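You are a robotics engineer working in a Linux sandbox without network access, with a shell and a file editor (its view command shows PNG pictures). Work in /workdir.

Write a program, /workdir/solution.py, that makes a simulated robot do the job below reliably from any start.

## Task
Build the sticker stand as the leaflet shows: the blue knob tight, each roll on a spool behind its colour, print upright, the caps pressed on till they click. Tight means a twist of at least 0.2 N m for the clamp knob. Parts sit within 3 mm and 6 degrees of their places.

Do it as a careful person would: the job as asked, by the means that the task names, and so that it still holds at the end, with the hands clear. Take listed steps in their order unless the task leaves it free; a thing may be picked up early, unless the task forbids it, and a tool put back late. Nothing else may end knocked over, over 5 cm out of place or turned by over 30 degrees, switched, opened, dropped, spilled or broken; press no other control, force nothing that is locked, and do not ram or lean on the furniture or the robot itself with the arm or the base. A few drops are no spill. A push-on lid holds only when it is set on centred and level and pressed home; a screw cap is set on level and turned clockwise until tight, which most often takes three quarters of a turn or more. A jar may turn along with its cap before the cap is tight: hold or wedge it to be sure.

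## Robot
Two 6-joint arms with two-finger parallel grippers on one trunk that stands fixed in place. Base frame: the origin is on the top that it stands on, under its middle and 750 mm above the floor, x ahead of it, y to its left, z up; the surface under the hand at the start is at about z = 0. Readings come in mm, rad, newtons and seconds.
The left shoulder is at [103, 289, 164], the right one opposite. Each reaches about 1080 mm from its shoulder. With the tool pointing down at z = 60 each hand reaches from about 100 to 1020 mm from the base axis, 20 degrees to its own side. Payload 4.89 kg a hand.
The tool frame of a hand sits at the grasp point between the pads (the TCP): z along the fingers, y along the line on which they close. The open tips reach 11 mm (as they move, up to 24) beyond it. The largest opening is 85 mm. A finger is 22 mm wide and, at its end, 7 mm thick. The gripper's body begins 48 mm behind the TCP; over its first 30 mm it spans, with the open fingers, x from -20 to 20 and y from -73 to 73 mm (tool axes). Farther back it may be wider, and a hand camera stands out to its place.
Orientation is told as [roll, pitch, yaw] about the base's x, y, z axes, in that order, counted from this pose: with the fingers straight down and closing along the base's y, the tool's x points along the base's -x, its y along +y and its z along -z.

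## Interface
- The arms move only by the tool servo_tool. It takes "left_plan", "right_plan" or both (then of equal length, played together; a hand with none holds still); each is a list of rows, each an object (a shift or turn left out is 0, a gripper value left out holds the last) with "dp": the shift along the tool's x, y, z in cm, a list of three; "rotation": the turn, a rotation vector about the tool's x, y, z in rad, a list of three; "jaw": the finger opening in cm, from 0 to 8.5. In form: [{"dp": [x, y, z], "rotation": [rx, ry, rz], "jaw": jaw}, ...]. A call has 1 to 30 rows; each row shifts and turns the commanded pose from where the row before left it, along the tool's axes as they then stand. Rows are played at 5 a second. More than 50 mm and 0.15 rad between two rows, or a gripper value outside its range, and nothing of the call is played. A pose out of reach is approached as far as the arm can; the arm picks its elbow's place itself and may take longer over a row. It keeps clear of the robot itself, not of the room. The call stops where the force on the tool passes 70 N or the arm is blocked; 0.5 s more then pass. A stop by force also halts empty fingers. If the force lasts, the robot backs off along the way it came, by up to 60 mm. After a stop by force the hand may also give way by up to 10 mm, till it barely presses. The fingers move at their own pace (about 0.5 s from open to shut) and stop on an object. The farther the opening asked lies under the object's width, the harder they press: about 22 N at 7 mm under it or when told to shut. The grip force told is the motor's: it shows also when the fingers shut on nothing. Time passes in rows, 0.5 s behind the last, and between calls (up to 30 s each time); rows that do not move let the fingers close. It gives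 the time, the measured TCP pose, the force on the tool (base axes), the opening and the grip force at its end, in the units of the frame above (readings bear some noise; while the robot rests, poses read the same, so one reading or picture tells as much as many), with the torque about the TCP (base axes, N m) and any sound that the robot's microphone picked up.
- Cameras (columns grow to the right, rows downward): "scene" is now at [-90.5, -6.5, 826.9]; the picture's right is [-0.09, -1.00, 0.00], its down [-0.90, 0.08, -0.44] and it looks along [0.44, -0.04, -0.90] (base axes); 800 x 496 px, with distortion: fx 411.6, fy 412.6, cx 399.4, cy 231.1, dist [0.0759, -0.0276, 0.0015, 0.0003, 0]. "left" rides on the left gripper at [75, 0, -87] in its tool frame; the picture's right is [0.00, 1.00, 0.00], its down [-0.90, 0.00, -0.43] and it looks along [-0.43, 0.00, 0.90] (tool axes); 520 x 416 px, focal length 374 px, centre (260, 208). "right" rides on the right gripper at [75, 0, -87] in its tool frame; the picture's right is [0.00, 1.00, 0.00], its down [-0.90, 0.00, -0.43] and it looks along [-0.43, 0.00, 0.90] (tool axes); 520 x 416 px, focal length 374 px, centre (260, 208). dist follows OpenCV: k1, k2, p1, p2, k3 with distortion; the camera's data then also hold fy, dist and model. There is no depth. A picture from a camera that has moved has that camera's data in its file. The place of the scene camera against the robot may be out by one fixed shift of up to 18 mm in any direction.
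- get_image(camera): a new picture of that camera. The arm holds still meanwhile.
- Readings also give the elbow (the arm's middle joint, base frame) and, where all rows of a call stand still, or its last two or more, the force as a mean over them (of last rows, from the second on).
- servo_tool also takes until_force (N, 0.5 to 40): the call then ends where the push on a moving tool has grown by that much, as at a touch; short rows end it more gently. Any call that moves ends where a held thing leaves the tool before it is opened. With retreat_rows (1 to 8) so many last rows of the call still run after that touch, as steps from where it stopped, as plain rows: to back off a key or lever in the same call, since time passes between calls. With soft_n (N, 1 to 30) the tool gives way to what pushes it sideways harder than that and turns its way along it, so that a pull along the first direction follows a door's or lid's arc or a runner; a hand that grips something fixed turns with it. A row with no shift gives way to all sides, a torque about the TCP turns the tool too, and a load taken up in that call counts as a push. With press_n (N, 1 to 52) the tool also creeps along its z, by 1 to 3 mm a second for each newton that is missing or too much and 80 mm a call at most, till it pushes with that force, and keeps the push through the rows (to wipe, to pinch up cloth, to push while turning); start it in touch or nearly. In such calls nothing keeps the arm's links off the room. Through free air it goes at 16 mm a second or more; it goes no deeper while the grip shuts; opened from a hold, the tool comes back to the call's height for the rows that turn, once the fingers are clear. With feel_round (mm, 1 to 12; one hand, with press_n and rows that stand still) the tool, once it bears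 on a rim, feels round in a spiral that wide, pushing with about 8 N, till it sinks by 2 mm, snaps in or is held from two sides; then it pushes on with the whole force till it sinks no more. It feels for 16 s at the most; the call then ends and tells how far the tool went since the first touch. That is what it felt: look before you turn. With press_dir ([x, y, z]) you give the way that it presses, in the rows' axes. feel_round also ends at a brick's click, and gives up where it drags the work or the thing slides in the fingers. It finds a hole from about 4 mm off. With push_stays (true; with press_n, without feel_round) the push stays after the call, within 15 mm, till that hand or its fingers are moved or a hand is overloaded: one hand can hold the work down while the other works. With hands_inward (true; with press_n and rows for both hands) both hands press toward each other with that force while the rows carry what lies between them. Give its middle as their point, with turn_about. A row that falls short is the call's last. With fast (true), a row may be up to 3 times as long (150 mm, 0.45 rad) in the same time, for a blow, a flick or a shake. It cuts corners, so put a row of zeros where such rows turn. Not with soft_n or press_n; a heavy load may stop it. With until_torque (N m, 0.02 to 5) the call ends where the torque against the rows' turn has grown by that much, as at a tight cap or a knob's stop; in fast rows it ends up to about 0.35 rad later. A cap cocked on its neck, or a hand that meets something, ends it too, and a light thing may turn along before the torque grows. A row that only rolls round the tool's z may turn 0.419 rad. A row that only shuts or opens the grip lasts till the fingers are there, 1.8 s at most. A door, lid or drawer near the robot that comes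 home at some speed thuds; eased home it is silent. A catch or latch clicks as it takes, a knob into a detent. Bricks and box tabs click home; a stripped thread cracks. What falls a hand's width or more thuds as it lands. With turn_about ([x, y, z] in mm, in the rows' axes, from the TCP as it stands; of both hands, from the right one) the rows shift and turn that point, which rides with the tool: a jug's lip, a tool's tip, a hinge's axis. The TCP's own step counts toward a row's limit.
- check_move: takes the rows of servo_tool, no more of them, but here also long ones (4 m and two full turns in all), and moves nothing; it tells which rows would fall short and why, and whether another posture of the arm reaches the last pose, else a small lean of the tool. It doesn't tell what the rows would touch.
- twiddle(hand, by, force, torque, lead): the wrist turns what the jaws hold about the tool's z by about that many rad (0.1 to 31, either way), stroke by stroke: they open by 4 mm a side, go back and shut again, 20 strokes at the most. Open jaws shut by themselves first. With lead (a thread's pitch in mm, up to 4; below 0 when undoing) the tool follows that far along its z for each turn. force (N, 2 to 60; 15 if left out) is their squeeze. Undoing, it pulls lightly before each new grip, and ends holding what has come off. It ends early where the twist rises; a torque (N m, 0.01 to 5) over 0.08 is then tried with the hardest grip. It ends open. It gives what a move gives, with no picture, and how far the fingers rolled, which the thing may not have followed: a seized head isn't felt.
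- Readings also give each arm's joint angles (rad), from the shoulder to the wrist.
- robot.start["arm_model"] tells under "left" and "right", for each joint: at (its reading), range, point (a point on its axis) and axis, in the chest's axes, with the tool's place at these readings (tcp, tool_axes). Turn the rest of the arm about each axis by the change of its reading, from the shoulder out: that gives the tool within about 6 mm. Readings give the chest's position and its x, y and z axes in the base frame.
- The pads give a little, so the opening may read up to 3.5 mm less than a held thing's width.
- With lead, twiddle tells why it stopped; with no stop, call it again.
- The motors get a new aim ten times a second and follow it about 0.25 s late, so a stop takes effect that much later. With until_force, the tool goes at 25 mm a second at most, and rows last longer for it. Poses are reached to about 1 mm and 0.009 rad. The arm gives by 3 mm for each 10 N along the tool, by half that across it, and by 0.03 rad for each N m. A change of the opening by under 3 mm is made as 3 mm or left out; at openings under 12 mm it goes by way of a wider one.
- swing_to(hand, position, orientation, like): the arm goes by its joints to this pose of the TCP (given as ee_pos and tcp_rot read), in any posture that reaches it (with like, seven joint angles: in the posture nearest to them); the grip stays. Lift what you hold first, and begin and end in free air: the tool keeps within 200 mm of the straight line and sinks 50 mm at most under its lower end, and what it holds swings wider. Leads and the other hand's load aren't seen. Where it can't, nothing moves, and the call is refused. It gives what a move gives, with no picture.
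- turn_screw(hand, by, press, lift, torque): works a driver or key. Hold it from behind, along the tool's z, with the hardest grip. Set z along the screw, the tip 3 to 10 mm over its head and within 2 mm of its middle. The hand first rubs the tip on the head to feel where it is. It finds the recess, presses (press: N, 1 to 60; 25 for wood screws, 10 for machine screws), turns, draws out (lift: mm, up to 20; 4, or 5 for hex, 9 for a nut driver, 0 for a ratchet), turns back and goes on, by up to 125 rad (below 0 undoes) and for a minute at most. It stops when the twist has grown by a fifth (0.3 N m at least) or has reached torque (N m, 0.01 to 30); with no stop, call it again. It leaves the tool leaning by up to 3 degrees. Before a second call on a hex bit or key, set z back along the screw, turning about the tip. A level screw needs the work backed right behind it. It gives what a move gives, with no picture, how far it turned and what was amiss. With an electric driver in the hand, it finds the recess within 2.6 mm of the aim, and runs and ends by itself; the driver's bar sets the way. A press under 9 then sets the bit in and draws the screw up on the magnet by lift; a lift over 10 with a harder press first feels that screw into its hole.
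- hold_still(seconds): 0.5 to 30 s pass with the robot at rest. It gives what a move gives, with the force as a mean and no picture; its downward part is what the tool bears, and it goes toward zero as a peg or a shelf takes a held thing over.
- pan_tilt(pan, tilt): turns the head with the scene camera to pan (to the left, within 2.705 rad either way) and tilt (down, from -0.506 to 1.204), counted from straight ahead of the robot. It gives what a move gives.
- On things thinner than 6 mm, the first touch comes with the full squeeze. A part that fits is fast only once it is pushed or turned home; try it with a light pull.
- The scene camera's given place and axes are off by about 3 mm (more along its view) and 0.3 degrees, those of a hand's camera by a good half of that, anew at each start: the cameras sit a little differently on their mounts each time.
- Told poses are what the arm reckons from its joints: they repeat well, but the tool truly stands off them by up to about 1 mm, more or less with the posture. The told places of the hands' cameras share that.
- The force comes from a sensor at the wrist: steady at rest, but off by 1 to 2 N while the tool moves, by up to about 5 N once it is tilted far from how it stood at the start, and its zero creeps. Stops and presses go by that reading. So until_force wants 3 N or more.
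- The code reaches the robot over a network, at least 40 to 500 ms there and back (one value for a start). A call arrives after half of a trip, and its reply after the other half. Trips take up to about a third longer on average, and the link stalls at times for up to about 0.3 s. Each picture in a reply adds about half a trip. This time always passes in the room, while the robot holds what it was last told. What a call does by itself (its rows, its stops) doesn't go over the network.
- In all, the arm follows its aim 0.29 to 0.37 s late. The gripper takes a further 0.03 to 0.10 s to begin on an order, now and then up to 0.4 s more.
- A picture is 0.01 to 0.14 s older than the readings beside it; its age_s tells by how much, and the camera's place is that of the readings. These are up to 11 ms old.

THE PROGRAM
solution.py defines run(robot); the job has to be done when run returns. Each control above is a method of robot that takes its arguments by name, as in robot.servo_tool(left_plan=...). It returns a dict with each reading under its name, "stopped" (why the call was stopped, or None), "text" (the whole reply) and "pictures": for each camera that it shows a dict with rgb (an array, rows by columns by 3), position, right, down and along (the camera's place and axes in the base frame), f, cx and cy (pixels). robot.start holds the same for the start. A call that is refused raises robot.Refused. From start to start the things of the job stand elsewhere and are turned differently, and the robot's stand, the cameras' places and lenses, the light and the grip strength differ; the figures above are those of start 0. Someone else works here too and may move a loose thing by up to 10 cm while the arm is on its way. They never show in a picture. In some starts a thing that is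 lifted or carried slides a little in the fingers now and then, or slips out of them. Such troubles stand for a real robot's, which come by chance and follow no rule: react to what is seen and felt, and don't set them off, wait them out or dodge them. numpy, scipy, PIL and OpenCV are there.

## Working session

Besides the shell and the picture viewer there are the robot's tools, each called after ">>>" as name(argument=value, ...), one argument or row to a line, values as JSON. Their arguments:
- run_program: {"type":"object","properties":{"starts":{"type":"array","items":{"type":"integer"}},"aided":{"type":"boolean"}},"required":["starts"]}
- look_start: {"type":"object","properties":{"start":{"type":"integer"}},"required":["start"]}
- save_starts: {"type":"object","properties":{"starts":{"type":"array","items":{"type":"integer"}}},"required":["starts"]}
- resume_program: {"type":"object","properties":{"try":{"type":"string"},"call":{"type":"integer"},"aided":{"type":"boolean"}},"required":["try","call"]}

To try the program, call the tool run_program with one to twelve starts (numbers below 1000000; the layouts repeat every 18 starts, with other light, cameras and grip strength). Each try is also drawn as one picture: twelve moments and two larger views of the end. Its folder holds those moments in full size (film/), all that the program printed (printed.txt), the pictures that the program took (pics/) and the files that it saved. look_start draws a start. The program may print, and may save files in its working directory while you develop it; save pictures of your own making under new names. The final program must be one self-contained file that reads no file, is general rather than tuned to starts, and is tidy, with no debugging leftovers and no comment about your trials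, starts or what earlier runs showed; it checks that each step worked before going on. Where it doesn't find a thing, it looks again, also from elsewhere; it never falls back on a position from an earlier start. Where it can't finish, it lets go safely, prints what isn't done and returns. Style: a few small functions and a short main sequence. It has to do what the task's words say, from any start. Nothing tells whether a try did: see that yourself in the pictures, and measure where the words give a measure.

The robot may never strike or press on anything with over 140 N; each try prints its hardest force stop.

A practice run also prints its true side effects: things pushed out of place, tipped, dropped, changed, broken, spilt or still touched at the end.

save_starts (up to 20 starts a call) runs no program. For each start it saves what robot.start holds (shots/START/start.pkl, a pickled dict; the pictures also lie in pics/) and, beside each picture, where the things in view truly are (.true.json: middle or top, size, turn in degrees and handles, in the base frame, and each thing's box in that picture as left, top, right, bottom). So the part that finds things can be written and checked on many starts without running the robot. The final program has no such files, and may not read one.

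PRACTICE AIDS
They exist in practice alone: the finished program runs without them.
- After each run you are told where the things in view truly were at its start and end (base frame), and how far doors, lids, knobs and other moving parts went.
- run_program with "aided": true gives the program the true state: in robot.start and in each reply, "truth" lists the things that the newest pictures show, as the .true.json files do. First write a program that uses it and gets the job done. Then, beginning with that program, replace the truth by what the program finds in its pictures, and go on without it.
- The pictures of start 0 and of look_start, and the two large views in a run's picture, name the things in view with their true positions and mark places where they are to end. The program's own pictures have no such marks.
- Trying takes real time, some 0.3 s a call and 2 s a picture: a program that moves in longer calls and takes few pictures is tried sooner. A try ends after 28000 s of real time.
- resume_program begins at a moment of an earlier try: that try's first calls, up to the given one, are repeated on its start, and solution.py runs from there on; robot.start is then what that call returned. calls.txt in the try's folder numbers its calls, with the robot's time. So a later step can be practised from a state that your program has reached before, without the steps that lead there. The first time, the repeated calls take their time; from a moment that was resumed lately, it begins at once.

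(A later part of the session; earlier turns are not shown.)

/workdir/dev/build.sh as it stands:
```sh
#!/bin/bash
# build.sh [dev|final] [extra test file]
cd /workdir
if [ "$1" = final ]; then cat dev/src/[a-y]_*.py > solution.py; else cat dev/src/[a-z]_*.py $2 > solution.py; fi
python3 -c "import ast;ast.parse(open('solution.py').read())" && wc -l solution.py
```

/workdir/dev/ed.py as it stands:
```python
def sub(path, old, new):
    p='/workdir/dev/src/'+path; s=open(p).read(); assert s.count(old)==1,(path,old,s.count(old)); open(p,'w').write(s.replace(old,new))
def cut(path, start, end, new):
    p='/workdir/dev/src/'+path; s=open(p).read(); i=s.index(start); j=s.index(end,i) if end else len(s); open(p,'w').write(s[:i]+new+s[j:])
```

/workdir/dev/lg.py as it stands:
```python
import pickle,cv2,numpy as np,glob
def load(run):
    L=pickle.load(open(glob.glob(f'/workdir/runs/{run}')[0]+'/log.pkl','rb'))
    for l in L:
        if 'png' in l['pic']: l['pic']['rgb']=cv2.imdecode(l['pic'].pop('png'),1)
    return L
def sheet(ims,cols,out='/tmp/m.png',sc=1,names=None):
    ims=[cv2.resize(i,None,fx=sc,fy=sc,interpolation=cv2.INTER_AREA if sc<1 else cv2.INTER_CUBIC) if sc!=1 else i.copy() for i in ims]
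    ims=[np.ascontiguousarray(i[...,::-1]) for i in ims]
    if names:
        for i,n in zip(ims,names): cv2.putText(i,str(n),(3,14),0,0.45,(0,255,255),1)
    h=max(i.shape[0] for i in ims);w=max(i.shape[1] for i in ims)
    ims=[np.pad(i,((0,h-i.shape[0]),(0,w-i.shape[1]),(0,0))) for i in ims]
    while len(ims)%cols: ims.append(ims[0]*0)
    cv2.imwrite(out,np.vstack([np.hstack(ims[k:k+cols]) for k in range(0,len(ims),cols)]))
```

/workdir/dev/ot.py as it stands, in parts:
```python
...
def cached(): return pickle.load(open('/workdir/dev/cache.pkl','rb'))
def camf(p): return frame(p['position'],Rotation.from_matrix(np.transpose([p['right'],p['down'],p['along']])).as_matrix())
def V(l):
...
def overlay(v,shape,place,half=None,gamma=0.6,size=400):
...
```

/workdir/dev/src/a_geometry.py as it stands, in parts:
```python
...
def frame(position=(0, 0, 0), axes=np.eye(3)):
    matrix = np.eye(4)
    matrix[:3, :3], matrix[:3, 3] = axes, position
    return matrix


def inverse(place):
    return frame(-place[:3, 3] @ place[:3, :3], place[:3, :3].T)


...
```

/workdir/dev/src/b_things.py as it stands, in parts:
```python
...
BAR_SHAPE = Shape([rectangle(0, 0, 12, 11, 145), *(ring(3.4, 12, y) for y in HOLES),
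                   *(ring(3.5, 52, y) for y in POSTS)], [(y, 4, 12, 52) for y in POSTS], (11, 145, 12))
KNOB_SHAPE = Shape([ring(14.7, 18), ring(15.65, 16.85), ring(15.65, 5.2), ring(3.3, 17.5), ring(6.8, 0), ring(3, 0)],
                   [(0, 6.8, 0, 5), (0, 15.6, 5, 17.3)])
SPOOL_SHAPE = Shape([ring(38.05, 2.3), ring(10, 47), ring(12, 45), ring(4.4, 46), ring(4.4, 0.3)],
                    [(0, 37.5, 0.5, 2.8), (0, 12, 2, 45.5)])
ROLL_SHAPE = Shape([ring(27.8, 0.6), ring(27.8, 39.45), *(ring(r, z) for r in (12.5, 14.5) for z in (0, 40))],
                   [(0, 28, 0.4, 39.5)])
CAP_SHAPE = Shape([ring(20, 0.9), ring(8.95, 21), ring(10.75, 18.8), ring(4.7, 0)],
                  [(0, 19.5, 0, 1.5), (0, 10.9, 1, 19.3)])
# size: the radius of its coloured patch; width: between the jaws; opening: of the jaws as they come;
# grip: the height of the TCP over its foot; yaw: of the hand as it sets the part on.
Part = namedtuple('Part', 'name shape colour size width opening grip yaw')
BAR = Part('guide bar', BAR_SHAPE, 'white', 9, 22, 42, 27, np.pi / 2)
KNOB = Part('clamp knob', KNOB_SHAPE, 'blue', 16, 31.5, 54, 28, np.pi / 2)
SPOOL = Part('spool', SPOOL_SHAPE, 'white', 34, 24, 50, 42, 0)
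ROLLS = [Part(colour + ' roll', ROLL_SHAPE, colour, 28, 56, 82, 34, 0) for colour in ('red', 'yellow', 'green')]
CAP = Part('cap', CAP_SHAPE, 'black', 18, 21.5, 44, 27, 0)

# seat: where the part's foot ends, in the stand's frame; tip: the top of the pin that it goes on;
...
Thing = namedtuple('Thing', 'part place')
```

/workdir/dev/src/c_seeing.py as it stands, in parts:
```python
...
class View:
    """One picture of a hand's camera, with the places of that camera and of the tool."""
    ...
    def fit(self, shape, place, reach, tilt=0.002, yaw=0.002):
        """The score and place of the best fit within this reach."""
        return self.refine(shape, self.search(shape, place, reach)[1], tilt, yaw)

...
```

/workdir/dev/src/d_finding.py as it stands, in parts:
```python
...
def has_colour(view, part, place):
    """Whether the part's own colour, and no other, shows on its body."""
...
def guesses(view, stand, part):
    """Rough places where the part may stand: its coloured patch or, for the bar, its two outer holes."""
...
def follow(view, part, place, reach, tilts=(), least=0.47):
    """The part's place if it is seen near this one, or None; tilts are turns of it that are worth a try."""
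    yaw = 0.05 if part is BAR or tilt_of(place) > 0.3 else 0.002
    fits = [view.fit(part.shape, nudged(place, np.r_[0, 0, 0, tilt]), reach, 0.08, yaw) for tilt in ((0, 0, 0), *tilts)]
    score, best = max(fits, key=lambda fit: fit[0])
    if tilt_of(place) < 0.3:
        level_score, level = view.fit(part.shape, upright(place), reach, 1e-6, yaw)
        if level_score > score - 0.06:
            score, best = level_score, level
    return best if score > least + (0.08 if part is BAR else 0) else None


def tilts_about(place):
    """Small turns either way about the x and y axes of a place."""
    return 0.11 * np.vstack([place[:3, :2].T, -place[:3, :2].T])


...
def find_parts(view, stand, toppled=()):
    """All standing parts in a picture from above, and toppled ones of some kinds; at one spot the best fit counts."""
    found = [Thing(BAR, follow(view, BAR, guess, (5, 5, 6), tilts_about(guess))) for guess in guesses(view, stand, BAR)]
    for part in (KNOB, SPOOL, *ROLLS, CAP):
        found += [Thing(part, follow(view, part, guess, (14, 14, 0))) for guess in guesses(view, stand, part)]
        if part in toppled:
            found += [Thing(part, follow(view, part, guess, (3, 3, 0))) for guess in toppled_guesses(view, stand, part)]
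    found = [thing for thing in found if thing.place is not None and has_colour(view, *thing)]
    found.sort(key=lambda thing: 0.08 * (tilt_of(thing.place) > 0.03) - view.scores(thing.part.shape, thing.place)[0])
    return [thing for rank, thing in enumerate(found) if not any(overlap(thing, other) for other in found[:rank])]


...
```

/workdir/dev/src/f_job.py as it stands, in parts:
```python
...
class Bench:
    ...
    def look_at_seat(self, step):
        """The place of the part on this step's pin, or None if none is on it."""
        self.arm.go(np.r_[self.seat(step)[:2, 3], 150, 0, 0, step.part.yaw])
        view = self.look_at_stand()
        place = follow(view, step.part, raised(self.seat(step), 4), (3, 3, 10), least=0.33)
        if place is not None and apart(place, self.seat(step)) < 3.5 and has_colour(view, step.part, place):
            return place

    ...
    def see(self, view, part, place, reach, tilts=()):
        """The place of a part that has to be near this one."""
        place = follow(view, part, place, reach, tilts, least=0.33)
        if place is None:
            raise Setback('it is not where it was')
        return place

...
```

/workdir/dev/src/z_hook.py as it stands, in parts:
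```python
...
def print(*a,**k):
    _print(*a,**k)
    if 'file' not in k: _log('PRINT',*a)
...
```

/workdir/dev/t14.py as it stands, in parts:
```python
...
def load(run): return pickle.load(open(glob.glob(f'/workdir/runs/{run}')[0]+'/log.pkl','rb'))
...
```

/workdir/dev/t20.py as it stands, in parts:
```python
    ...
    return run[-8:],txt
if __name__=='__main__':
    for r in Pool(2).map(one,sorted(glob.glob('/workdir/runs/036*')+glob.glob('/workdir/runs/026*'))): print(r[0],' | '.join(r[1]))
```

View /tmp/print.png

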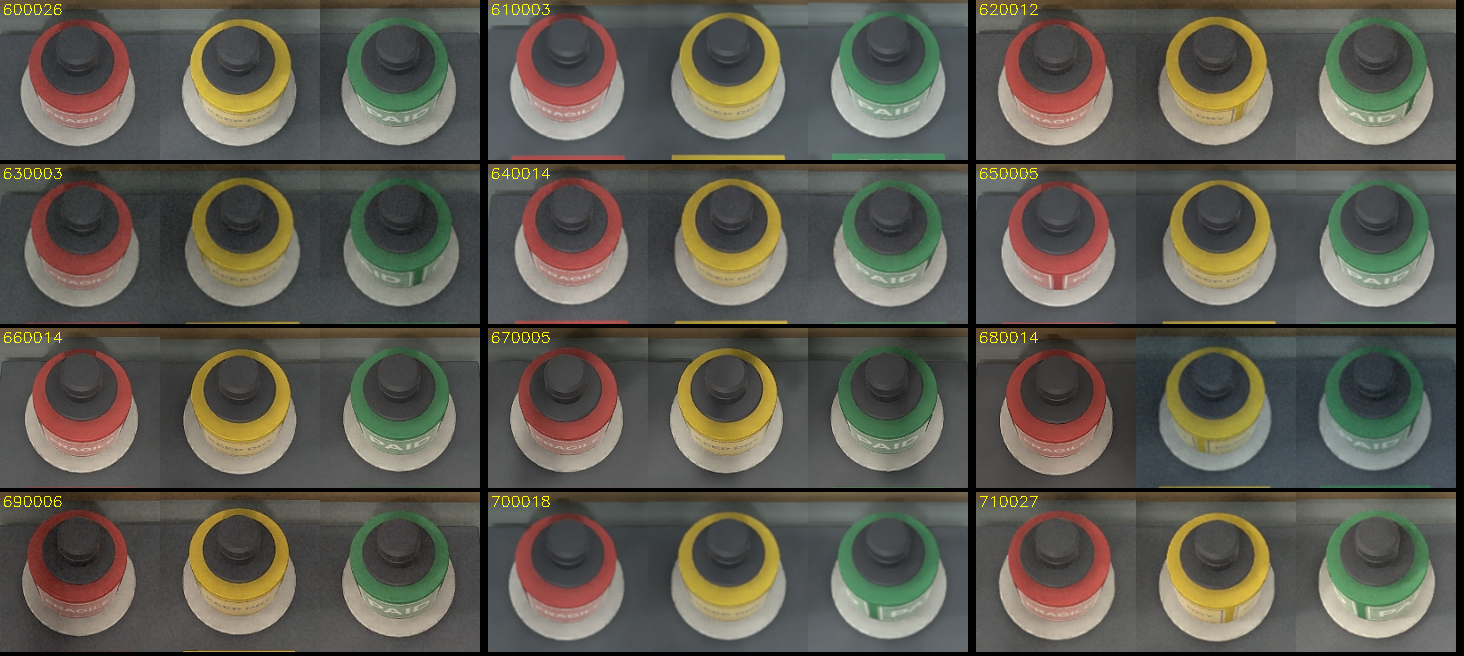

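View /tmp/m.png

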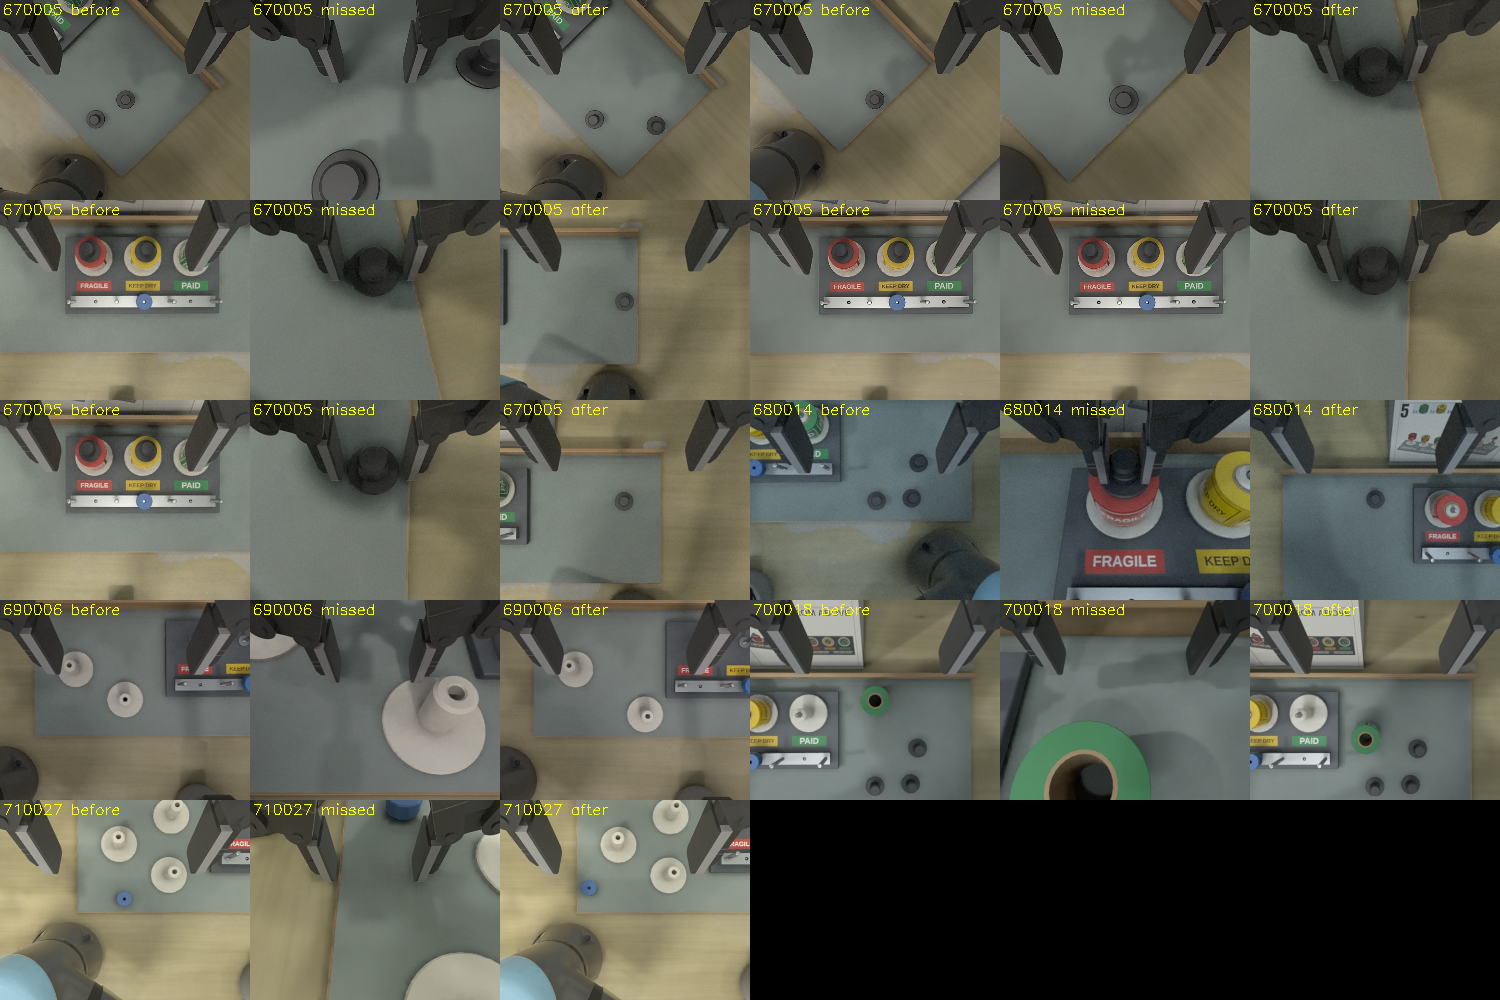

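```bash
cd /workdir/dev; cat > t23.py <<'E'
from ot import *
import json
def cams(run):
    fs=sorted(glob.glob(f'/workdir/runs/{run}/pics/*.json'),key=lambda s:int(s.split('/')[-1].split('_')[0]))
    return [(f,json.load(open(f))) for f in fs if 'scene' not in f and 'true' not in f]
MOUNT=frame([75,0,-87],Rotation.from_matrix(np.transpose([[0,1,0],[-.902,0,-.431],[-.431,0,.902]])).as_matrix())
def view(f,c,w):
    pic=dict(c,rgb=cv2.imread(f.replace('.json','.png'))[...,::-1]); v=View(pic,camf(c)@inverse(MOUNT),MOUNT,w); v.raw=pic['rgb']; return v
def at(run,pos,w): return view(*min(cams(run),key=lambda fc:np.linalg.norm(np.subtract(fc[1]['position'],pos))),w)
if __name__=='__main__':
  ims=[];names=[]
  for run,pos,w,guess in (('044_start680014',(279,59,186),21.4,(355,60,72)),('044_start680014',(279,59,203),21.4,(355,60,89)),('044_start670005',(243,-441,139),44,(261,-453,8)),('044_start670005',(241,-453,141),44,(261,-453,8))):
    v=at(run,pos,w); s,p=v.fit(CAP_SHAPE,frame(guess),(8,8,12)); print(run,pos,round(s,2),p[:3,3],has_colour(v,CAP,p),'grain',round(v.grain,2))
    ims.append(overlay(v,CAP_SHAPE,p,half=85,size=340)); names.append(f'{run[-6:]} {s:.2f}')
  sheet(ims,4,names=names)
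E
python3 t23.py
```

```text
044_start680014 (279, 59, 186) 0.3 [354.95  58.46  68.36] True grain 1.94
044_start680014 (279, 59, 203) 0.45 [355.44  58.54  86.03] True grain 2.05
044_start670005 (243, -441, 139) 0.06 [ 258.55 -459.44   18.18] True grain 1.43
044_start670005 (241, -453, 141) 0.08 [ 253.65 -459.34   -1.02] False grain 1.45
```

View /tmp/m.png

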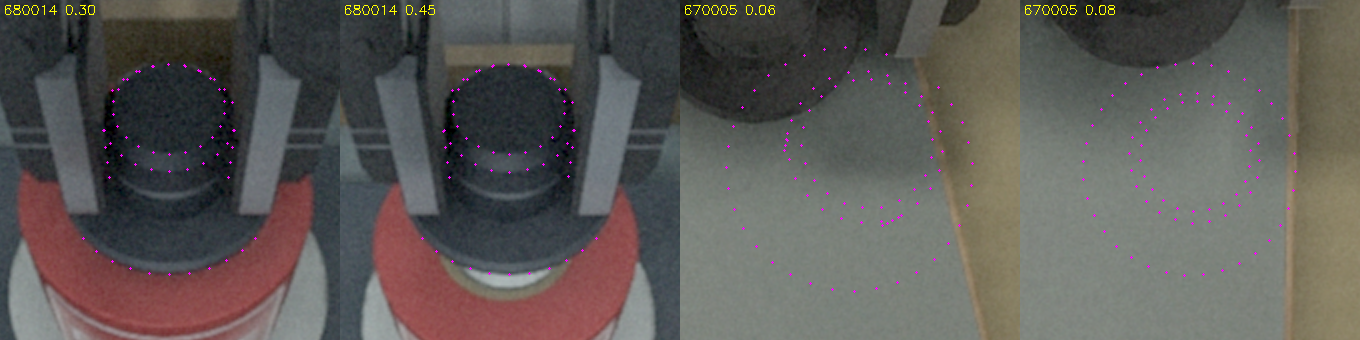

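```bash
cd /workdir/dev; cat > t24.py <<'E'
from t23 import *
from multiprocessing import Pool
def one(run):
    out=[]
    for f,c in cams(run):
        tool=camf(c)@inverse(MOUNT); x,y,z=tool[:3,3]
        if tool[2,2]>-0.99: continue
        if z<38 and y<-200 and z>31 and c is not None:
            v=view(f,c,44); g=frame([x,y,8])
            s,p=v.fit(CAP_SHAPE,g,(5,5,4))
            out.append(('pick',round(s,2),bool(has_colour(v,CAP,p))))
        elif 96<z<103 and abs(x-355)<4:
            v=view(f,c,21.4); s,p=v.fit(CAP_SHAPE,frame([x,y,z-27]),(4,4,20)); out.append(('held',round(s,2),bool(has_colour(v,CAP,p))))
    return run,out
if __name__=='__main__':
  for pos in ((243,-441,139),(241,-453,141),(254,-455,238)):
    v=at('044_start670005',pos,61); s,p=v.fit(CAP_SHAPE,frame((291,-453,8)),(8,8,12)); print(pos,round(s,2),p[:3,3],has_colour(v,CAP,p))
  runs=[d.split('/')[-1] for d in sorted(glob.glob('/workdir/runs/044*')+glob.glob('/workdir/runs/039*')+glob.glob('/workdir/runs/037*'))]
  R=Pool(2).map(one,runs)
  for k in ('pick','held'):
    for col in (True,False): print(k,'black' if col else 'not black',sorted(float(s) for r,o in R for kk,s,c in o if kk==k and c==col)[:22])
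E
time OMP_NUM_THREADS=1 python3 t24.py
```

```text
(243, -441, 139) 0.33 [ 289.99 -449.63    9.13] True
(241, -453, 141) 0.39 [ 289.87 -449.2     9.38] True
(254, -455, 238) 0.65 [ 289.48 -449.22   10.2 ] True
pick black [0.02, 0.04, 0.05, 0.05, 0.05, 0.51, 0.52, 0.54, 0.55, 0.55, 0.55, 0.56, 0.56, 0.57, 0.57, 0.58, 0.58, 0.58, 0.58, 0.59, 0.59, 0.59]
pick not black []
held black [0.3, 0.36, 0.37, 0.4, 0.41, 0.42, 0.42, 0.43, 0.44, 0.45, 0.46, 0.46, 0.47, 0.48, 0.48, 0.48, 0.49, 0.49, 0.51, 0.51, 0.51, 0.52]
held not black []
real	0m18.592s
user	0m27.186s
sys	0m2.158s
```

```bash
cd /workdir/dev; python3 - <<'E'
from ed import *
sub('b_things.py','''# grip: the height of the TCP over its foot; yaw: of the hand as it sets the part on.
Part = namedtuple('Part', 'name shape colour size width opening grip yaw')
BAR = Part('guide bar', BAR_SHAPE, 'white', 9, 22, 42, 27, np.pi / 2)
KNOB = Part('clamp knob', KNOB_SHAPE, 'blue', 16, 31.5, 54, 28, np.pi / 2)
SPOOL = Part('spool', SPOOL_SHAPE, 'white', 34, 24, 50, 42, 0)
ROLLS = [Part(colour + ' roll', ROLL_SHAPE, colour, 28, 56, 82, 34, 0) for colour in ('red', 'yellow', 'green')]
CAP = Part('cap', CAP_SHAPE, 'black', 18, 21.5, 44, 27, 0)
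''','''# grip: the height of the TCP over its foot; yaw: of the hand as it sets the part on;
# least: the share of its outline that has to show where it is expected.
Part = namedtuple('Part', 'name shape colour size width opening grip yaw least')
BAR = Part('guide bar', BAR_SHAPE, 'white', 9, 22, 42, 27, np.pi / 2, 0.41)
KNOB = Part('clamp knob', KNOB_SHAPE, 'blue', 16, 31.5, 54, 28, np.pi / 2, 0.3)
SPOOL = Part('spool', SPOOL_SHAPE, 'white', 34, 24, 50, 42, 0, 0.33)
ROLLS = [Part(colour + ' roll', ROLL_SHAPE, colour, 28, 56, 82, 34, 0, 0.33) for colour in ('red', 'yellow', 'green')]
CAP = Part('cap', CAP_SHAPE, 'black', 18, 21.5, 44, 27, 0, 0.2)
''')
sub('d_finding.py','return best if score > least + (0.08 if part is BAR else 0) else None','return best if score > least else None')
sub('d_finding.py','''    found = [Thing(BAR, follow(view, BAR, guess, (5, 5, 6), tilts_about(guess))) for guess in guesses(view, stand, BAR)]
''','''    found = [Thing(BAR, follow(view, BAR, guess, (5, 5, 6), tilts_about(guess), least=0.55))
             for guess in guesses(view, stand, BAR)]
''')
sub('f_job.py','(3, 3, 10), least=0.33)','(3, 3, 10), least=step.part.least)')
sub('f_job.py','reach, tilts, least=0.33)','reach, tilts, least=part.least)')
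E
./build.sh final; cd ..; awk 'length>120' solution.py; diff runs/044_start600026/solution.py solution.py | grep -c '^>'; md5sum solution.py; cp -r dev/src dev/old/src_045
```

```text
1008 solution.py
13
615d4c278d4f95a22e1ab86ea2a77277  solution.py
```

>>> run_program(
  starts=[800001,810014,820003,830011,840007,850005,860011,870007,880000,890008,900017,910016],
)

```text
start 800001: the program ran to its end; ended at 697 s after 338 calls; force stops 0; side effects: none; picture: runs/045_start800001/film.png
truly, at the start (base frame, mm): roll spool middle [360.0, 200.0, 32.0], turned -90.0 degrees; red sticker roll middle [365.0, -370.0, 28.0], turned -90.0 degrees; roll spool middle [235.0, 205.0, 32.0], turned -90.0 degrees; yellow sticker roll middle [285.0, -275.0, 28.0], turned -90.0 degrees; roll spool middle [300.0, 310.0, 32.0], turned -90.0 degrees; green sticker roll middle [380.0, -275.0, 28.0], turned -90.0 degrees; guide bar middle [188.0, -40.0, 34.0], turned -90.0 degrees; spindle cap middle [200.0, -275.0, 19.0], turned -90.0 degrees; spindle cap middle [205.0, -350.0, 19.0], turned -90.0 degrees; spindle cap middle [280.0, -365.0, 19.0], turned -90.0 degrees; clamp knob middle [200.0, 295.0, 17.0], turned -90.0 degrees; leaflet middle [545.0, -40.0, 133.0], turned -90.0 degrees; sticker stand base middle [320.0, -40.0, 45.0], turned -90.0 degrees; sticker kit board middle [295.0, -40.0, 19.0], turned -90.0 degrees
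truly, at the end (base frame, mm): roll spool middle [355.0, -141.0, 47.0], turned -90.0 degrees; red sticker roll middle [354.0, 59.0, 47.0], turned -90.0 degrees; roll spool middle [355.0, -40.0, 47.0], turned -90.0 degrees; yellow sticker roll middle [355.0, -40.0, 47.0], turned -90.0 degrees; roll spool middle [355.0, 60.0, 47.0], turned -90.0 degrees; green sticker roll middle [356.0, -141.0, 47.0], turned -90.0 degrees; guide bar middle [264.0, -40.0, 46.0], turned -90.0 degrees; spindle cap middle [355.0, 60.0, 81.0], turned -90.0 degrees; spindle cap middle [355.0, -140.0, 81.0], turned -69.0 degrees; spindle cap middle [355.0, -40.0, 81.0], turned -90.0 degrees; clamp knob middle [265.0, -41.0, 41.0], turned -131.0 degrees; leaflet middle [545.0, -40.0, 133.0], turned -90.0 degrees; sticker stand base middle [320.0, -41.0, 45.0], turned -90.0 degrees; sticker kit board middle [295.0, -40.0, 19.0], turned -90.0 degrees
The sticker stand is built.

start 810014: the program ran to its end; ended at 688 s after 365 calls; force stops 0; side effects: none; picture: runs/045_start810014/film.png
truly, at the start (base frame, mm): roll spool middle [360.0, 250.0, 32.0], turned -90.0 degrees; red sticker roll middle [365.0, -320.0, 28.0], turned -90.0 degrees; roll spool middle [235.0, 255.0, 32.0], turned -90.0 degrees; yellow sticker roll middle [285.0, -225.0, 28.0], turned -90.0 degrees; roll spool middle [300.0, 360.0, 32.0], turned -90.0 degrees; green sticker roll middle [380.0, -225.0, 28.0], turned -90.0 degrees; guide bar middle [188.0, 10.0, 34.0], turned -90.0 degrees; spindle cap middle [200.0, -225.0, 19.0], turned -90.0 degrees; spindle cap middle [205.0, -300.0, 19.0], turned -90.0 degrees; spindle cap middle [280.0, -315.0, 19.0], turned -90.0 degrees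; leaflet middle [545.0, 10.0, 133.0], turned -90.0 degrees; sticker stand base middle [320.0, 10.0, 45.0], turned -90.0 degrees; sticker kit board middle [295.0, 10.0, 19.0], turned -90.0 degrees
truly, at the end (base frame, mm): roll spool middle [355.0, -90.0, 47.0], turned -90.0 degrees; red sticker roll middle [355.0, 111.0, 47.0], turned -90.0 degrees; roll spool middle [355.0, 10.0, 47.0], turned -90.0 degrees; yellow sticker roll middle [355.0, 10.0, 47.0], turned -90.0 degrees; roll spool middle [355.0, 110.0, 47.0], turned -90.0 degrees; green sticker roll middle [355.0, -90.0, 47.0], turned -90.0 degrees; guide bar middle [266.0, 9.0, 46.0], turned -90.0 degrees; spindle cap middle [355.0, 110.0, 81.0], turned -90.0 degrees; spindle cap middle [355.0, -90.0, 81.0], turned -90.0 degrees; spindle cap middle [355.0, 10.0, 81.0], turned -88.0 degrees; clamp knob middle [265.0, 10.0, 41.0], turned -119.0 degrees; leaflet middle [545.0, 10.0, 133.0], turned -90.0 degrees; sticker stand base middle [320.0, 10.0, 45.0], turned -90.0 degrees; sticker kit board middle [295.0, 10.0, 19.0], turned -90.0 degrees
cap: it is not where it was
The sticker stand is built.

start 820003: the program ran to its end; ended at 617 s after 361 calls; force stops 0; side effects: none; picture: runs/045_start820003/film.png
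truly, at the start (base frame, mm): roll spool middle [374.0, 152.0, 32.0], turned -99.0 degrees; red sticker roll middle [365.0, -420.0, 28.0], turned -90.0 degrees; roll spool middle [235.0, 155.0, 32.0], turned -90.0 degrees; yellow sticker roll middle [285.0, -325.0, 28.0], turned -90.0 degrees; roll spool middle [300.0, 260.0, 32.0], turned -90.0 degrees; green sticker roll middle [380.0, -325.0, 28.0], turned -90.0 degrees; guide bar middle [188.0, -90.0, 34.0], turned -90.0 degrees; spindle cap middle [200.0, -325.0, 19.0], turned -90.0 degrees; spindle cap middle [205.0, -400.0, 19.0], turned -90.0 degrees; spindle cap middle [280.0, -415.0, 19.0], turned -90.0 degrees; clamp knob middle [200.0, 245.0, 17.0], turned -90.0 degrees; leaflet middle [547.0, 10.0, 133.0], turned -90.0 degrees; sticker stand base middle [320.0, -90.0, 45.0], turned -90.0 degrees; sticker kit board middle [295.0, -90.0, 19.0], turned -90.0 degrees
truly, at the end (base frame, mm): roll spool middle [356.0, -190.0, 47.0], turned -99.0 degrees; red sticker roll middle [354.0, 9.0, 47.0], turned -90.0 degrees; roll spool middle [355.0, -91.0, 47.0], turned -90.0 degrees; yellow sticker roll middle [356.0, -90.0, 47.0], turned -90.0 degrees; roll spool middle [354.0, 10.0, 47.0], turned -88.0 degrees; green sticker roll middle [355.0, -191.0, 47.0], turned -90.0 degrees; guide bar middle [266.0, -91.0, 46.0], turned -90.0 degrees; spindle cap middle [355.0, 10.0, 81.0], turned -90.0 degrees; spindle cap middle [355.0, -190.0, 81.0], turned 44.0 degrees; spindle cap middle [355.0, -90.0, 81.0], turned -90.0 degrees; clamp knob middle [265.0, -91.0, 41.0], turned -113.0 degrees; leaflet middle [547.0, 10.0, 133.0], turned -90.0 degrees; sticker stand base middle [320.0, -91.0, 45.0], turned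 -90.0 degrees; sticker kit board middle [295.0, -90.0, 19.0], turned -90.0 degrees
The sticker stand is built.

start 830011: the program ran to its end; ended at 820 s after 609 calls; force stops 0; side effects: none; picture: runs/045_start830011/film.png
truly, at the start (base frame, mm): roll spool middle [374.0, 152.0, 32.0], turned -99.0 degrees; red sticker roll middle [365.0, -420.0, 28.0], turned -90.0 degrees; roll spool middle [235.0, 155.0, 32.0], turned -90.0 degrees; yellow sticker roll middle [285.0, -325.0, 28.0], turned -90.0 degrees; roll spool middle [300.0, 260.0, 32.0], turned -90.0 degrees; green sticker roll middle [380.0, -325.0, 28.0], turned -90.0 degrees; guide bar middle [188.0, -90.0, 34.0], turned -90.0 degrees; spindle cap middle [200.0, -325.0, 19.0], turned -90.0 degrees; spindle cap middle [205.0, -400.0, 19.0], turned -90.0 degrees; spindle cap middle [280.0, -415.0, 19.0], turned -90.0 degrees; clamp knob middle [200.0, 245.0, 17.0], turned -90.0 degrees; leaflet middle [547.0, 10.0, 133.0], turned -90.0 degrees; sticker stand base middle [320.0, -90.0, 45.0], turned -90.0 degrees; sticker kit board middle [295.0, -90.0, 19.0], turned -90.0 degrees
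truly, at the end (base frame, mm): roll spool middle [355.0, -190.0, 47.0], turned -100.0 degrees; red sticker roll middle [354.0, 9.0, 47.0], turned -90.0 degrees; roll spool middle [355.0, -90.0, 47.0], turned -89.0 degrees; yellow sticker roll middle [355.0, -91.0, 47.0], turned -90.0 degrees; roll spool middle [355.0, 10.0, 47.0], turned -80.0 degrees; green sticker roll middle [355.0, -191.0, 47.0], turned -87.0 degrees; guide bar middle [266.0, -90.0, 46.0], turned -90.0 degrees; spindle cap middle [355.0, 9.0, 81.0], turned -90.0 degrees; spindle cap middle [355.0, -191.0, 81.0], turned -144.0 degrees; spindle cap middle [355.0, -91.0, 81.0], turned -90.0 degrees; clamp knob middle [265.0, -91.0, 41.0], turned -121.0 degrees; leaflet middle [547.0, 10.0, 133.0], turned -90.0 degrees; sticker stand base middle [320.0, -91.0, 45.0], turned -90.0 degrees; sticker kit board middle [295.0, -90.0, 19.0], turned -90.0 degrees
spool: it slipped out of the fingers
cap: there is no way to grip it
cap: there is no way to grip it
cap: there is no way to grip it
cap: it has to be stood up and gripped anew
The sticker stand is built.

start 840007: the program ran to its end; ended at 820 s after 395 calls; force stops 0; side effects: none; picture: runs/045_start840007/film.png
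truly, at the start (base frame, mm): roll spool middle [360.0, 200.0, 32.0], turned -90.0 degrees; red sticker roll middle [365.0, -370.0, 28.0], turned -90.0 degrees; roll spool middle [235.0, 205.0, 32.0], turned -90.0 degrees; yellow sticker roll middle [285.0, -275.0, 28.0], turned -90.0 degrees; roll spool middle [300.0, 310.0, 32.0], turned -90.0 degrees; green sticker roll middle [380.0, -275.0, 28.0], turned -90.0 degrees; guide bar middle [188.0, -40.0, 34.0], turned -90.0 degrees; spindle cap middle [200.0, -275.0, 19.0], turned -90.0 degrees; spindle cap middle [280.0, -365.0, 19.0], turned -90.0 degrees; clamp knob middle [200.0, 295.0, 17.0], turned -90.0 degrees
truly, at the end (base frame, mm): roll spool middle [355.0, -141.0, 47.0], turned -90.0 degrees; red sticker roll middle [355.0, 58.0, 47.0], turned -90.0 degrees; roll spool middle [354.0, -40.0, 47.0], turned -95.0 degrees; yellow sticker roll middle [355.0, -41.0, 47.0], turned -90.0 degrees; roll spool middle [355.0, 59.0, 47.0], turned -91.0 degrees; green sticker roll middle [355.0, -141.0, 47.0], turned -90.0 degrees; guide bar middle [265.0, -40.0, 46.0], turned -90.0 degrees; spindle cap middle [354.0, 60.0, 81.0], turned -94.0 degrees; spindle cap middle [355.0, -140.0, 81.0], turned -69.0 degrees; spindle cap middle [354.0, -40.0, 81.0], turned 177.0 degrees; clamp knob middle [264.0, -40.0, 41.0], turned -109.0 degrees; leaflet middle [545.0, -40.0, 133.0], turned -90.0 degrees; sticker stand base middle [319.0, -40.0, 45.0], turned -90.0 degrees; sticker kit board middle [295.0, -40.0, 19.0], turned -90.0 degrees
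cap: it is not where it was
cap: it slipped out of the fingers
The sticker stand is built.

start 850005: the program ran to its end; ended at 838 s after 444 calls; force stops 0; side effects: none; picture: runs/045_start850005/film.png
truly, at the start (base frame, mm): roll spool middle [360.0, 200.0, 32.0], turned -90.0 degrees; red sticker roll middle [365.0, -370.0, 28.0], turned -90.0 degrees; roll spool middle [235.0, 205.0, 32.0], turned -90.0 degrees; yellow sticker roll middle [285.0, -275.0, 28.0], turned -90.0 degrees; roll spool middle [300.0, 310.0, 32.0], turned -90.0 degrees; green sticker roll middle [380.0, -275.0, 28.0], turned -90.0 degrees; guide bar middle [188.0, -40.0, 34.0], turned -90.0 degrees; spindle cap middle [200.0, -275.0, 19.0], turned -90.0 degrees; spindle cap middle [205.0, -350.0, 19.0], turned -90.0 degrees; spindle cap middle [280.0, -365.0, 19.0], turned -90.0 degrees; clamp knob middle [200.0, 295.0, 17.0], turned -90.0 degrees; leaflet middle [545.0, -40.0, 133.0], turned -90.0 degrees; sticker stand base middle [320.0, -40.0, 45.0], turned -90.0 degrees; sticker kit board middle [295.0, -40.0, 19.0], turned -90.0 degrees
truly, at the end (base frame, mm): roll spool middle [356.0, -140.0, 47.0], turned -90.0 degrees; red sticker roll middle [355.0, 59.0, 47.0], turned -90.0 degrees; roll spool middle [355.0, -41.0, 47.0], turned -90.0 degrees; yellow sticker roll middle [355.0, -41.0, 47.0], turned -90.0 degrees; roll spool middle [355.0, 60.0, 47.0], turned -100.0 degrees; green sticker roll middle [355.0, -141.0, 47.0], turned -90.0 degrees; guide bar middle [265.0, -41.0, 46.0], turned -90.0 degrees; spindle cap middle [355.0, 60.0, 81.0], turned -90.0 degrees; spindle cap middle [355.0, -140.0, 81.0], turned -69.0 degrees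; spindle cap middle [355.0, -40.0, 81.0], turned -89.0 degrees; clamp knob middle [265.0, -41.0, 41.0], turned -125.0 degrees; leaflet middle [545.0, -40.0, 133.0], turned -90.0 degrees; sticker stand base middle [320.0, -40.0, 45.0], turned -90.0 degrees; sticker kit board middle [295.0, -40.0, 19.0], turned -90.0 degrees
spool: it slipped out of the fingers
spool: it slipped out of the fingers
spool: it is not where it was
green roll: it slipped out of the fingers
The sticker stand is built.

start 860011: the program ran to its end; ended at 681 s after 411 calls; force stops 0; side effects: none; picture: runs/045_start860011/film.png
truly, at the start (base frame, mm): roll spool middle [360.0, 200.0, 32.0], turned -90.0 degrees; red sticker roll middle [380.0, -380.0, 28.0], turned -31.0 degrees; roll spool middle [235.0, 205.0, 32.0], turned -90.0 degrees; yellow sticker roll middle [285.0, -275.0, 28.0], turned -90.0 degrees; roll spool middle [300.0, 310.0, 32.0], turned -90.0 degrees; green sticker roll middle [380.0, -275.0, 28.0], turned -90.0 degrees; guide bar middle [188.0, -40.0, 34.0], turned -90.0 degrees; spindle cap middle [200.0, -275.0, 19.0], turned -90.0 degrees; spindle cap middle [205.0, -350.0, 19.0], turned -90.0 degrees; spindle cap middle [276.0, -384.0, 19.0], turned 8.0 degrees; clamp knob middle [200.0, 295.0, 17.0], turned -90.0 degrees; leaflet middle [545.0, -40.0, 133.0], turned -90.0 degrees; sticker stand base middle [320.0, -40.0, 45.0], turned -90.0 degrees; sticker kit board middle [295.0, -40.0, 19.0], turned -90.0 degrees
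truly, at the end (base frame, mm): roll spool middle [355.0, -140.0, 47.0], turned -90.0 degrees; red sticker roll middle [355.0, 59.0, 47.0], turned -30.0 degrees; roll spool middle [355.0, -40.0, 47.0], turned -89.0 degrees; yellow sticker roll middle [355.0, -40.0, 47.0], turned -90.0 degrees; roll spool middle [355.0, 59.0, 47.0], turned -92.0 degrees; green sticker roll middle [355.0, -140.0, 47.0], turned -90.0 degrees; guide bar middle [265.0, -40.0, 46.0], turned -90.0 degrees; spindle cap middle [355.0, 60.0, 81.0], turned -90.0 degrees; spindle cap middle [355.0, -40.0, 81.0], turned -68.0 degrees; spindle cap middle [355.0, -140.0, 81.0], turned 7.0 degrees; clamp knob middle [265.0, -40.0, 41.0], turned -112.0 degrees; leaflet middle [545.0, -40.0, 133.0], turned -90.0 degrees; sticker stand base middle [320.0, -40.0, 45.0], turned -90.0 degrees; sticker kit board middle [295.0, -40.0, 19.0], turned -90.0 degrees
guide bar: it slipped out of the fingers
spool: it is not where it was
yellow roll: it slipped out of the fingers
The sticker stand is built.

start 870007: the program ran to its end; ended at 725 s after 385 calls; force stops 0; side effects: none; picture: runs/045_start870007/film.png
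truly, at the start (base frame, mm): roll spool middle [374.0, 152.0, 32.0], turned -99.0 degrees; red sticker roll middle [365.0, -420.0, 28.0], turned -90.0 degrees; roll spool middle [235.0, 155.0, 32.0], turned -90.0 degrees; yellow sticker roll middle [285.0, -325.0, 28.0], turned -90.0 degrees; roll spool middle [300.0, 260.0, 32.0], turned -90.0 degrees; green sticker roll middle [380.0, -325.0, 28.0], turned -90.0 degrees; guide bar middle [188.0, -90.0, 34.0], turned -90.0 degrees; spindle cap middle [200.0, -325.0, 19.0], turned -90.0 degrees; spindle cap middle [205.0, -400.0, 19.0], turned -90.0 degrees; spindle cap middle [280.0, -415.0, 19.0], turned -90.0 degrees; clamp knob middle [200.0, 245.0, 17.0], turned -90.0 degrees; leaflet middle [547.0, 10.0, 133.0], turned -90.0 degrees; sticker stand base middle [320.0, -90.0, 45.0], turned -90.0 degrees; sticker kit board middle [295.0, -90.0, 19.0], turned -90.0 degrees
truly, at the end (base frame, mm): roll spool middle [355.0, -190.0, 47.0], turned -100.0 degrees; red sticker roll middle [355.0, 11.0, 47.0], turned -90.0 degrees; roll spool middle [355.0, -90.0, 47.0], turned -90.0 degrees; yellow sticker roll middle [355.0, -90.0, 47.0], turned -90.0 degrees; roll spool middle [355.0, 10.0, 47.0], turned -90.0 degrees; green sticker roll middle [356.0, -190.0, 47.0], turned -90.0 degrees; guide bar middle [264.0, -90.0, 46.0], turned -90.0 degrees; spindle cap middle [355.0, 10.0, 81.0], turned -90.0 degrees; spindle cap middle [355.0, -190.0, 81.0], turned 43.0 degrees; spindle cap middle [355.0, -90.0, 81.0], turned -90.0 degrees; clamp knob middle [265.0, -90.0, 41.0], turned -118.0 degrees; leaflet middle [547.0, 10.0, 133.0], turned -90.0 degrees; sticker stand base middle [320.0, -90.0, 45.0], turned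 -90.0 degrees; sticker kit board middle [295.0, -90.0, 19.0], turned -90.0 degrees
green roll: it is not where it was
The sticker stand is built.

start 880000: the program ran to its end; ended at 713 s after 339 calls; force stops 0; side effects: none; picture: runs/045_start880000/film.png
truly, at the start (base frame, mm): roll spool middle [360.0, 200.0, 32.0], turned -90.0 degrees; red sticker roll middle [377.0, -366.0, 28.0], turned 35.0 degrees; roll spool middle [235.0, 205.0, 32.0], turned -90.0 degrees; yellow sticker roll middle [285.0, -275.0, 28.0], turned -90.0 degrees; roll spool middle [300.0, 310.0, 32.0], turned -90.0 degrees; green sticker roll middle [380.0, -275.0, 28.0], turned -90.0 degrees; guide bar middle [105.0, -6.0, 26.0], turned -94.0 degrees; spindle cap middle [200.0, -275.0, 19.0], turned -90.0 degrees; spindle cap middle [205.0, -350.0, 19.0], turned -90.0 degrees; spindle cap middle [280.0, -365.0, 19.0], turned -90.0 degrees; clamp knob middle [200.0, 295.0, 17.0], turned -90.0 degrees; leaflet middle [545.0, -40.0, 133.0], turned -90.0 degrees; sticker stand base middle [320.0, -40.0, 45.0], turned -90.0 degrees; sticker kit board middle [295.0, -40.0, 19.0], turned -90.0 degrees
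truly, at the end (base frame, mm): roll spool middle [356.0, -140.0, 47.0], turned -90.0 degrees; red sticker roll middle [355.0, 60.0, 47.0], turned 34.0 degrees; roll spool middle [355.0, -40.0, 47.0], turned -90.0 degrees; yellow sticker roll middle [356.0, -40.0, 47.0], turned -90.0 degrees; roll spool middle [355.0, 60.0, 47.0], turned -90.0 degrees; green sticker roll middle [356.0, -141.0, 47.0], turned -90.0 degrees; guide bar middle [265.0, -40.0, 46.0], turned -90.0 degrees; spindle cap middle [355.0, 60.0, 81.0], turned -90.0 degrees; spindle cap middle [355.0, -140.0, 81.0], turned -72.0 degrees; spindle cap middle [355.0, -40.0, 81.0], turned -90.0 degrees; clamp knob middle [265.0, -40.0, 41.0], turned -116.0 degrees; leaflet middle [545.0, -40.0, 133.0], turned -90.0 degrees; sticker stand base middle [320.0, -40.0, 45.0], turned -90.0 degrees; sticker kit board middle [295.0, -40.0, 19.0], turned -90.0 degrees
The sticker stand is built.

start 890008: the program ran to its end; ended at 715 s after 423 calls; force stops 0; side effects: none; picture: runs/045_start890008/film.png
truly, at the start (base frame, mm): roll spool middle [360.0, 200.0, 32.0], turned -90.0 degrees; red sticker roll middle [377.0, -366.0, 28.0], turned 35.0 degrees; roll spool middle [235.0, 205.0, 32.0], turned -90.0 degrees; yellow sticker roll middle [285.0, -275.0, 28.0], turned -90.0 degrees; roll spool middle [300.0, 310.0, 32.0], turned -90.0 degrees; green sticker roll middle [380.0, -275.0, 28.0], turned -90.0 degrees; guide bar middle [105.0, -6.0, 26.0], turned -94.0 degrees; spindle cap middle [200.0, -275.0, 19.0], turned -90.0 degrees; spindle cap middle [205.0, -350.0, 19.0], turned -90.0 degrees; spindle cap middle [280.0, -365.0, 19.0], turned -90.0 degrees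; clamp knob middle [200.0, 295.0, 17.0], turned -90.0 degrees; leaflet middle [545.0, -40.0, 133.0], turned -90.0 degrees; sticker stand base middle [320.0, -40.0, 45.0], turned -90.0 degrees; sticker kit board middle [295.0, -40.0, 19.0], turned -90.0 degrees
truly, at the end (base frame, mm): roll spool middle [355.0, -40.0, 47.0], turned -106.0 degrees; red sticker roll middle [355.0, 60.0, 47.0], turned 35.0 degrees; roll spool middle [355.0, -141.0, 47.0], turned -84.0 degrees; yellow sticker roll middle [355.0, -40.0, 47.0], turned -90.0 degrees; roll spool middle [355.0, 60.0, 47.0], turned -96.0 degrees; green sticker roll middle [356.0, -140.0, 47.0], turned -90.0 degrees; guide bar middle [264.0, -40.0, 46.0], turned -90.0 degrees; spindle cap middle [354.0, 60.0, 81.0], turned -90.0 degrees; spindle cap middle [355.0, -140.0, 81.0], turned -63.0 degrees; spindle cap middle [355.0, -40.0, 81.0], turned -90.0 degrees; clamp knob middle [265.0, -41.0, 41.0], turned -115.0 degrees; leaflet middle [545.0, -40.0, 133.0], turned -90.0 degrees; sticker stand base middle [320.0, -40.0, 45.0], turned -90.0 degrees; sticker kit board middle [295.0, -40.0, 19.0], turned -90.0 degrees
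spool: it slipped out of the fingers
spool: it is not where it was
green roll: it slipped out of the fingers
The sticker stand is built.

start 900017: the program ran to its end; ended at 621 s after 339 calls; force stops 0; side effects: none; picture: runs/045_start900017/film.png
truly, at the start (base frame, mm): roll spool middle [360.0, 200.0, 32.0], turned -90.0 degrees; red sticker roll middle [365.0, -370.0, 28.0], turned -90.0 degrees; roll spool middle [235.0, 205.0, 32.0], turned -90.0 degrees; yellow sticker roll middle [276.0, -287.0, 28.0], turned 103.0 degrees; roll spool middle [300.0, 310.0, 32.0], turned -90.0 degrees; green sticker roll middle [374.0, -268.0, 28.0], turned -170.0 degrees; guide bar middle [115.0, -21.0, 26.0], turned -94.0 degrees; spindle cap middle [200.0, -275.0, 19.0], turned -90.0 degrees; spindle cap middle [205.0, -350.0, 19.0], turned -90.0 degrees; spindle cap middle [267.0, -378.0, 19.0], turned 32.0 degrees; leaflet middle [545.0, -40.0, 133.0], turned -90.0 degrees; sticker stand base middle [320.0, -40.0, 45.0], turned -90.0 degrees; sticker kit board middle [295.0, -40.0, 19.0], turned -90.0 degrees
truly, at the end (base frame, mm): roll spool middle [355.0, -140.0, 47.0], turned -90.0 degrees; red sticker roll middle [355.0, 60.0, 47.0], turned -90.0 degrees; roll spool middle [355.0, -40.0, 47.0], turned -103.0 degrees; yellow sticker roll middle [355.0, -39.0, 47.0], turned 103.0 degrees; roll spool middle [355.0, 60.0, 47.0], turned -90.0 degrees; green sticker roll middle [355.0, -139.0, 47.0], turned -170.0 degrees; guide bar middle [264.0, -40.0, 46.0], turned -90.0 degrees; spindle cap middle [355.0, 60.0, 81.0], turned -90.0 degrees; spindle cap middle [355.0, -40.0, 81.0], turned -72.0 degrees; spindle cap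 middle [354.0, -140.0, 81.0], turned 33.0 degrees; clamp knob middle [265.0, -40.0, 41.0], turned -105.0 degrees; leaflet middle [545.0, -40.0, 133.0], turned -90.0 degrees; sticker stand base middle [320.0, -40.0, 45.0], turned -90.0 degrees; sticker kit board middle [295.0, -40.0, 19.0], turned -90.0 degrees
The sticker stand is built.

start 910016: the program ran to its end; ended at 778 s after 367 calls; force stops 0; side effects: none; picture: runs/045_start910016/film.png
truly, at the start (base frame, mm): roll spool middle [360.0, 200.0, 32.0], turned -90.0 degrees; red sticker roll middle [365.0, -370.0, 28.0], turned -90.0 degrees; roll spool middle [235.0, 205.0, 32.0], turned -90.0 degrees; yellow sticker roll middle [285.0, -275.0, 28.0], turned -90.0 degrees; roll spool middle [300.0, 310.0, 32.0], turned -90.0 degrees; green sticker roll middle [380.0, -275.0, 28.0], turned -90.0 degrees; guide bar middle [188.0, -40.0, 34.0], turned -90.0 degrees; spindle cap middle [200.0, -275.0, 19.0], turned -90.0 degrees; spindle cap middle [205.0, -350.0, 19.0], turned -90.0 degrees; spindle cap middle [280.0, -365.0, 19.0], turned -90.0 degrees; clamp knob middle [200.0, 295.0, 17.0], turned -90.0 degrees; leaflet middle [545.0, -40.0, 133.0], turned -90.0 degrees; sticker stand base middle [320.0, -40.0, 45.0], turned -90.0 degrees; sticker kit board middle [295.0, -40.0, 19.0], turned -90.0 degrees
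truly, at the end (base frame, mm): roll spool middle [356.0, -140.0, 47.0], turned -90.0 degrees; red sticker roll middle [355.0, 60.0, 47.0], turned -90.0 degrees; roll spool middle [355.0, -40.0, 47.0], turned -90.0 degrees; yellow sticker roll middle [356.0, -40.0, 47.0], turned -90.0 degrees; roll spool middle [355.0, 60.0, 47.0], turned -90.0 degrees; green sticker roll middle [355.0, -141.0, 47.0], turned -90.0 degrees; guide bar middle [266.0, -40.0, 46.0], turned -90.0 degrees; spindle cap middle [355.0, 60.0, 81.0], turned -90.0 degrees; spindle cap middle [355.0, -140.0, 81.0], turned -69.0 degrees; spindle cap middle [355.0, -40.0, 81.0], turned -90.0 degrees; clamp knob middle [265.0, -40.0, 41.0], turned -116.0 degrees; leaflet middle [545.0, -40.0, 133.0], turned -90.0 degrees; sticker stand base middle [320.0, -40.0, 45.0], turned -90.0 degrees; sticker kit board middle [295.0, -40.0, 19.0], turned -90.0 degrees
spool: it is not where it was
The sticker stand is built.
```

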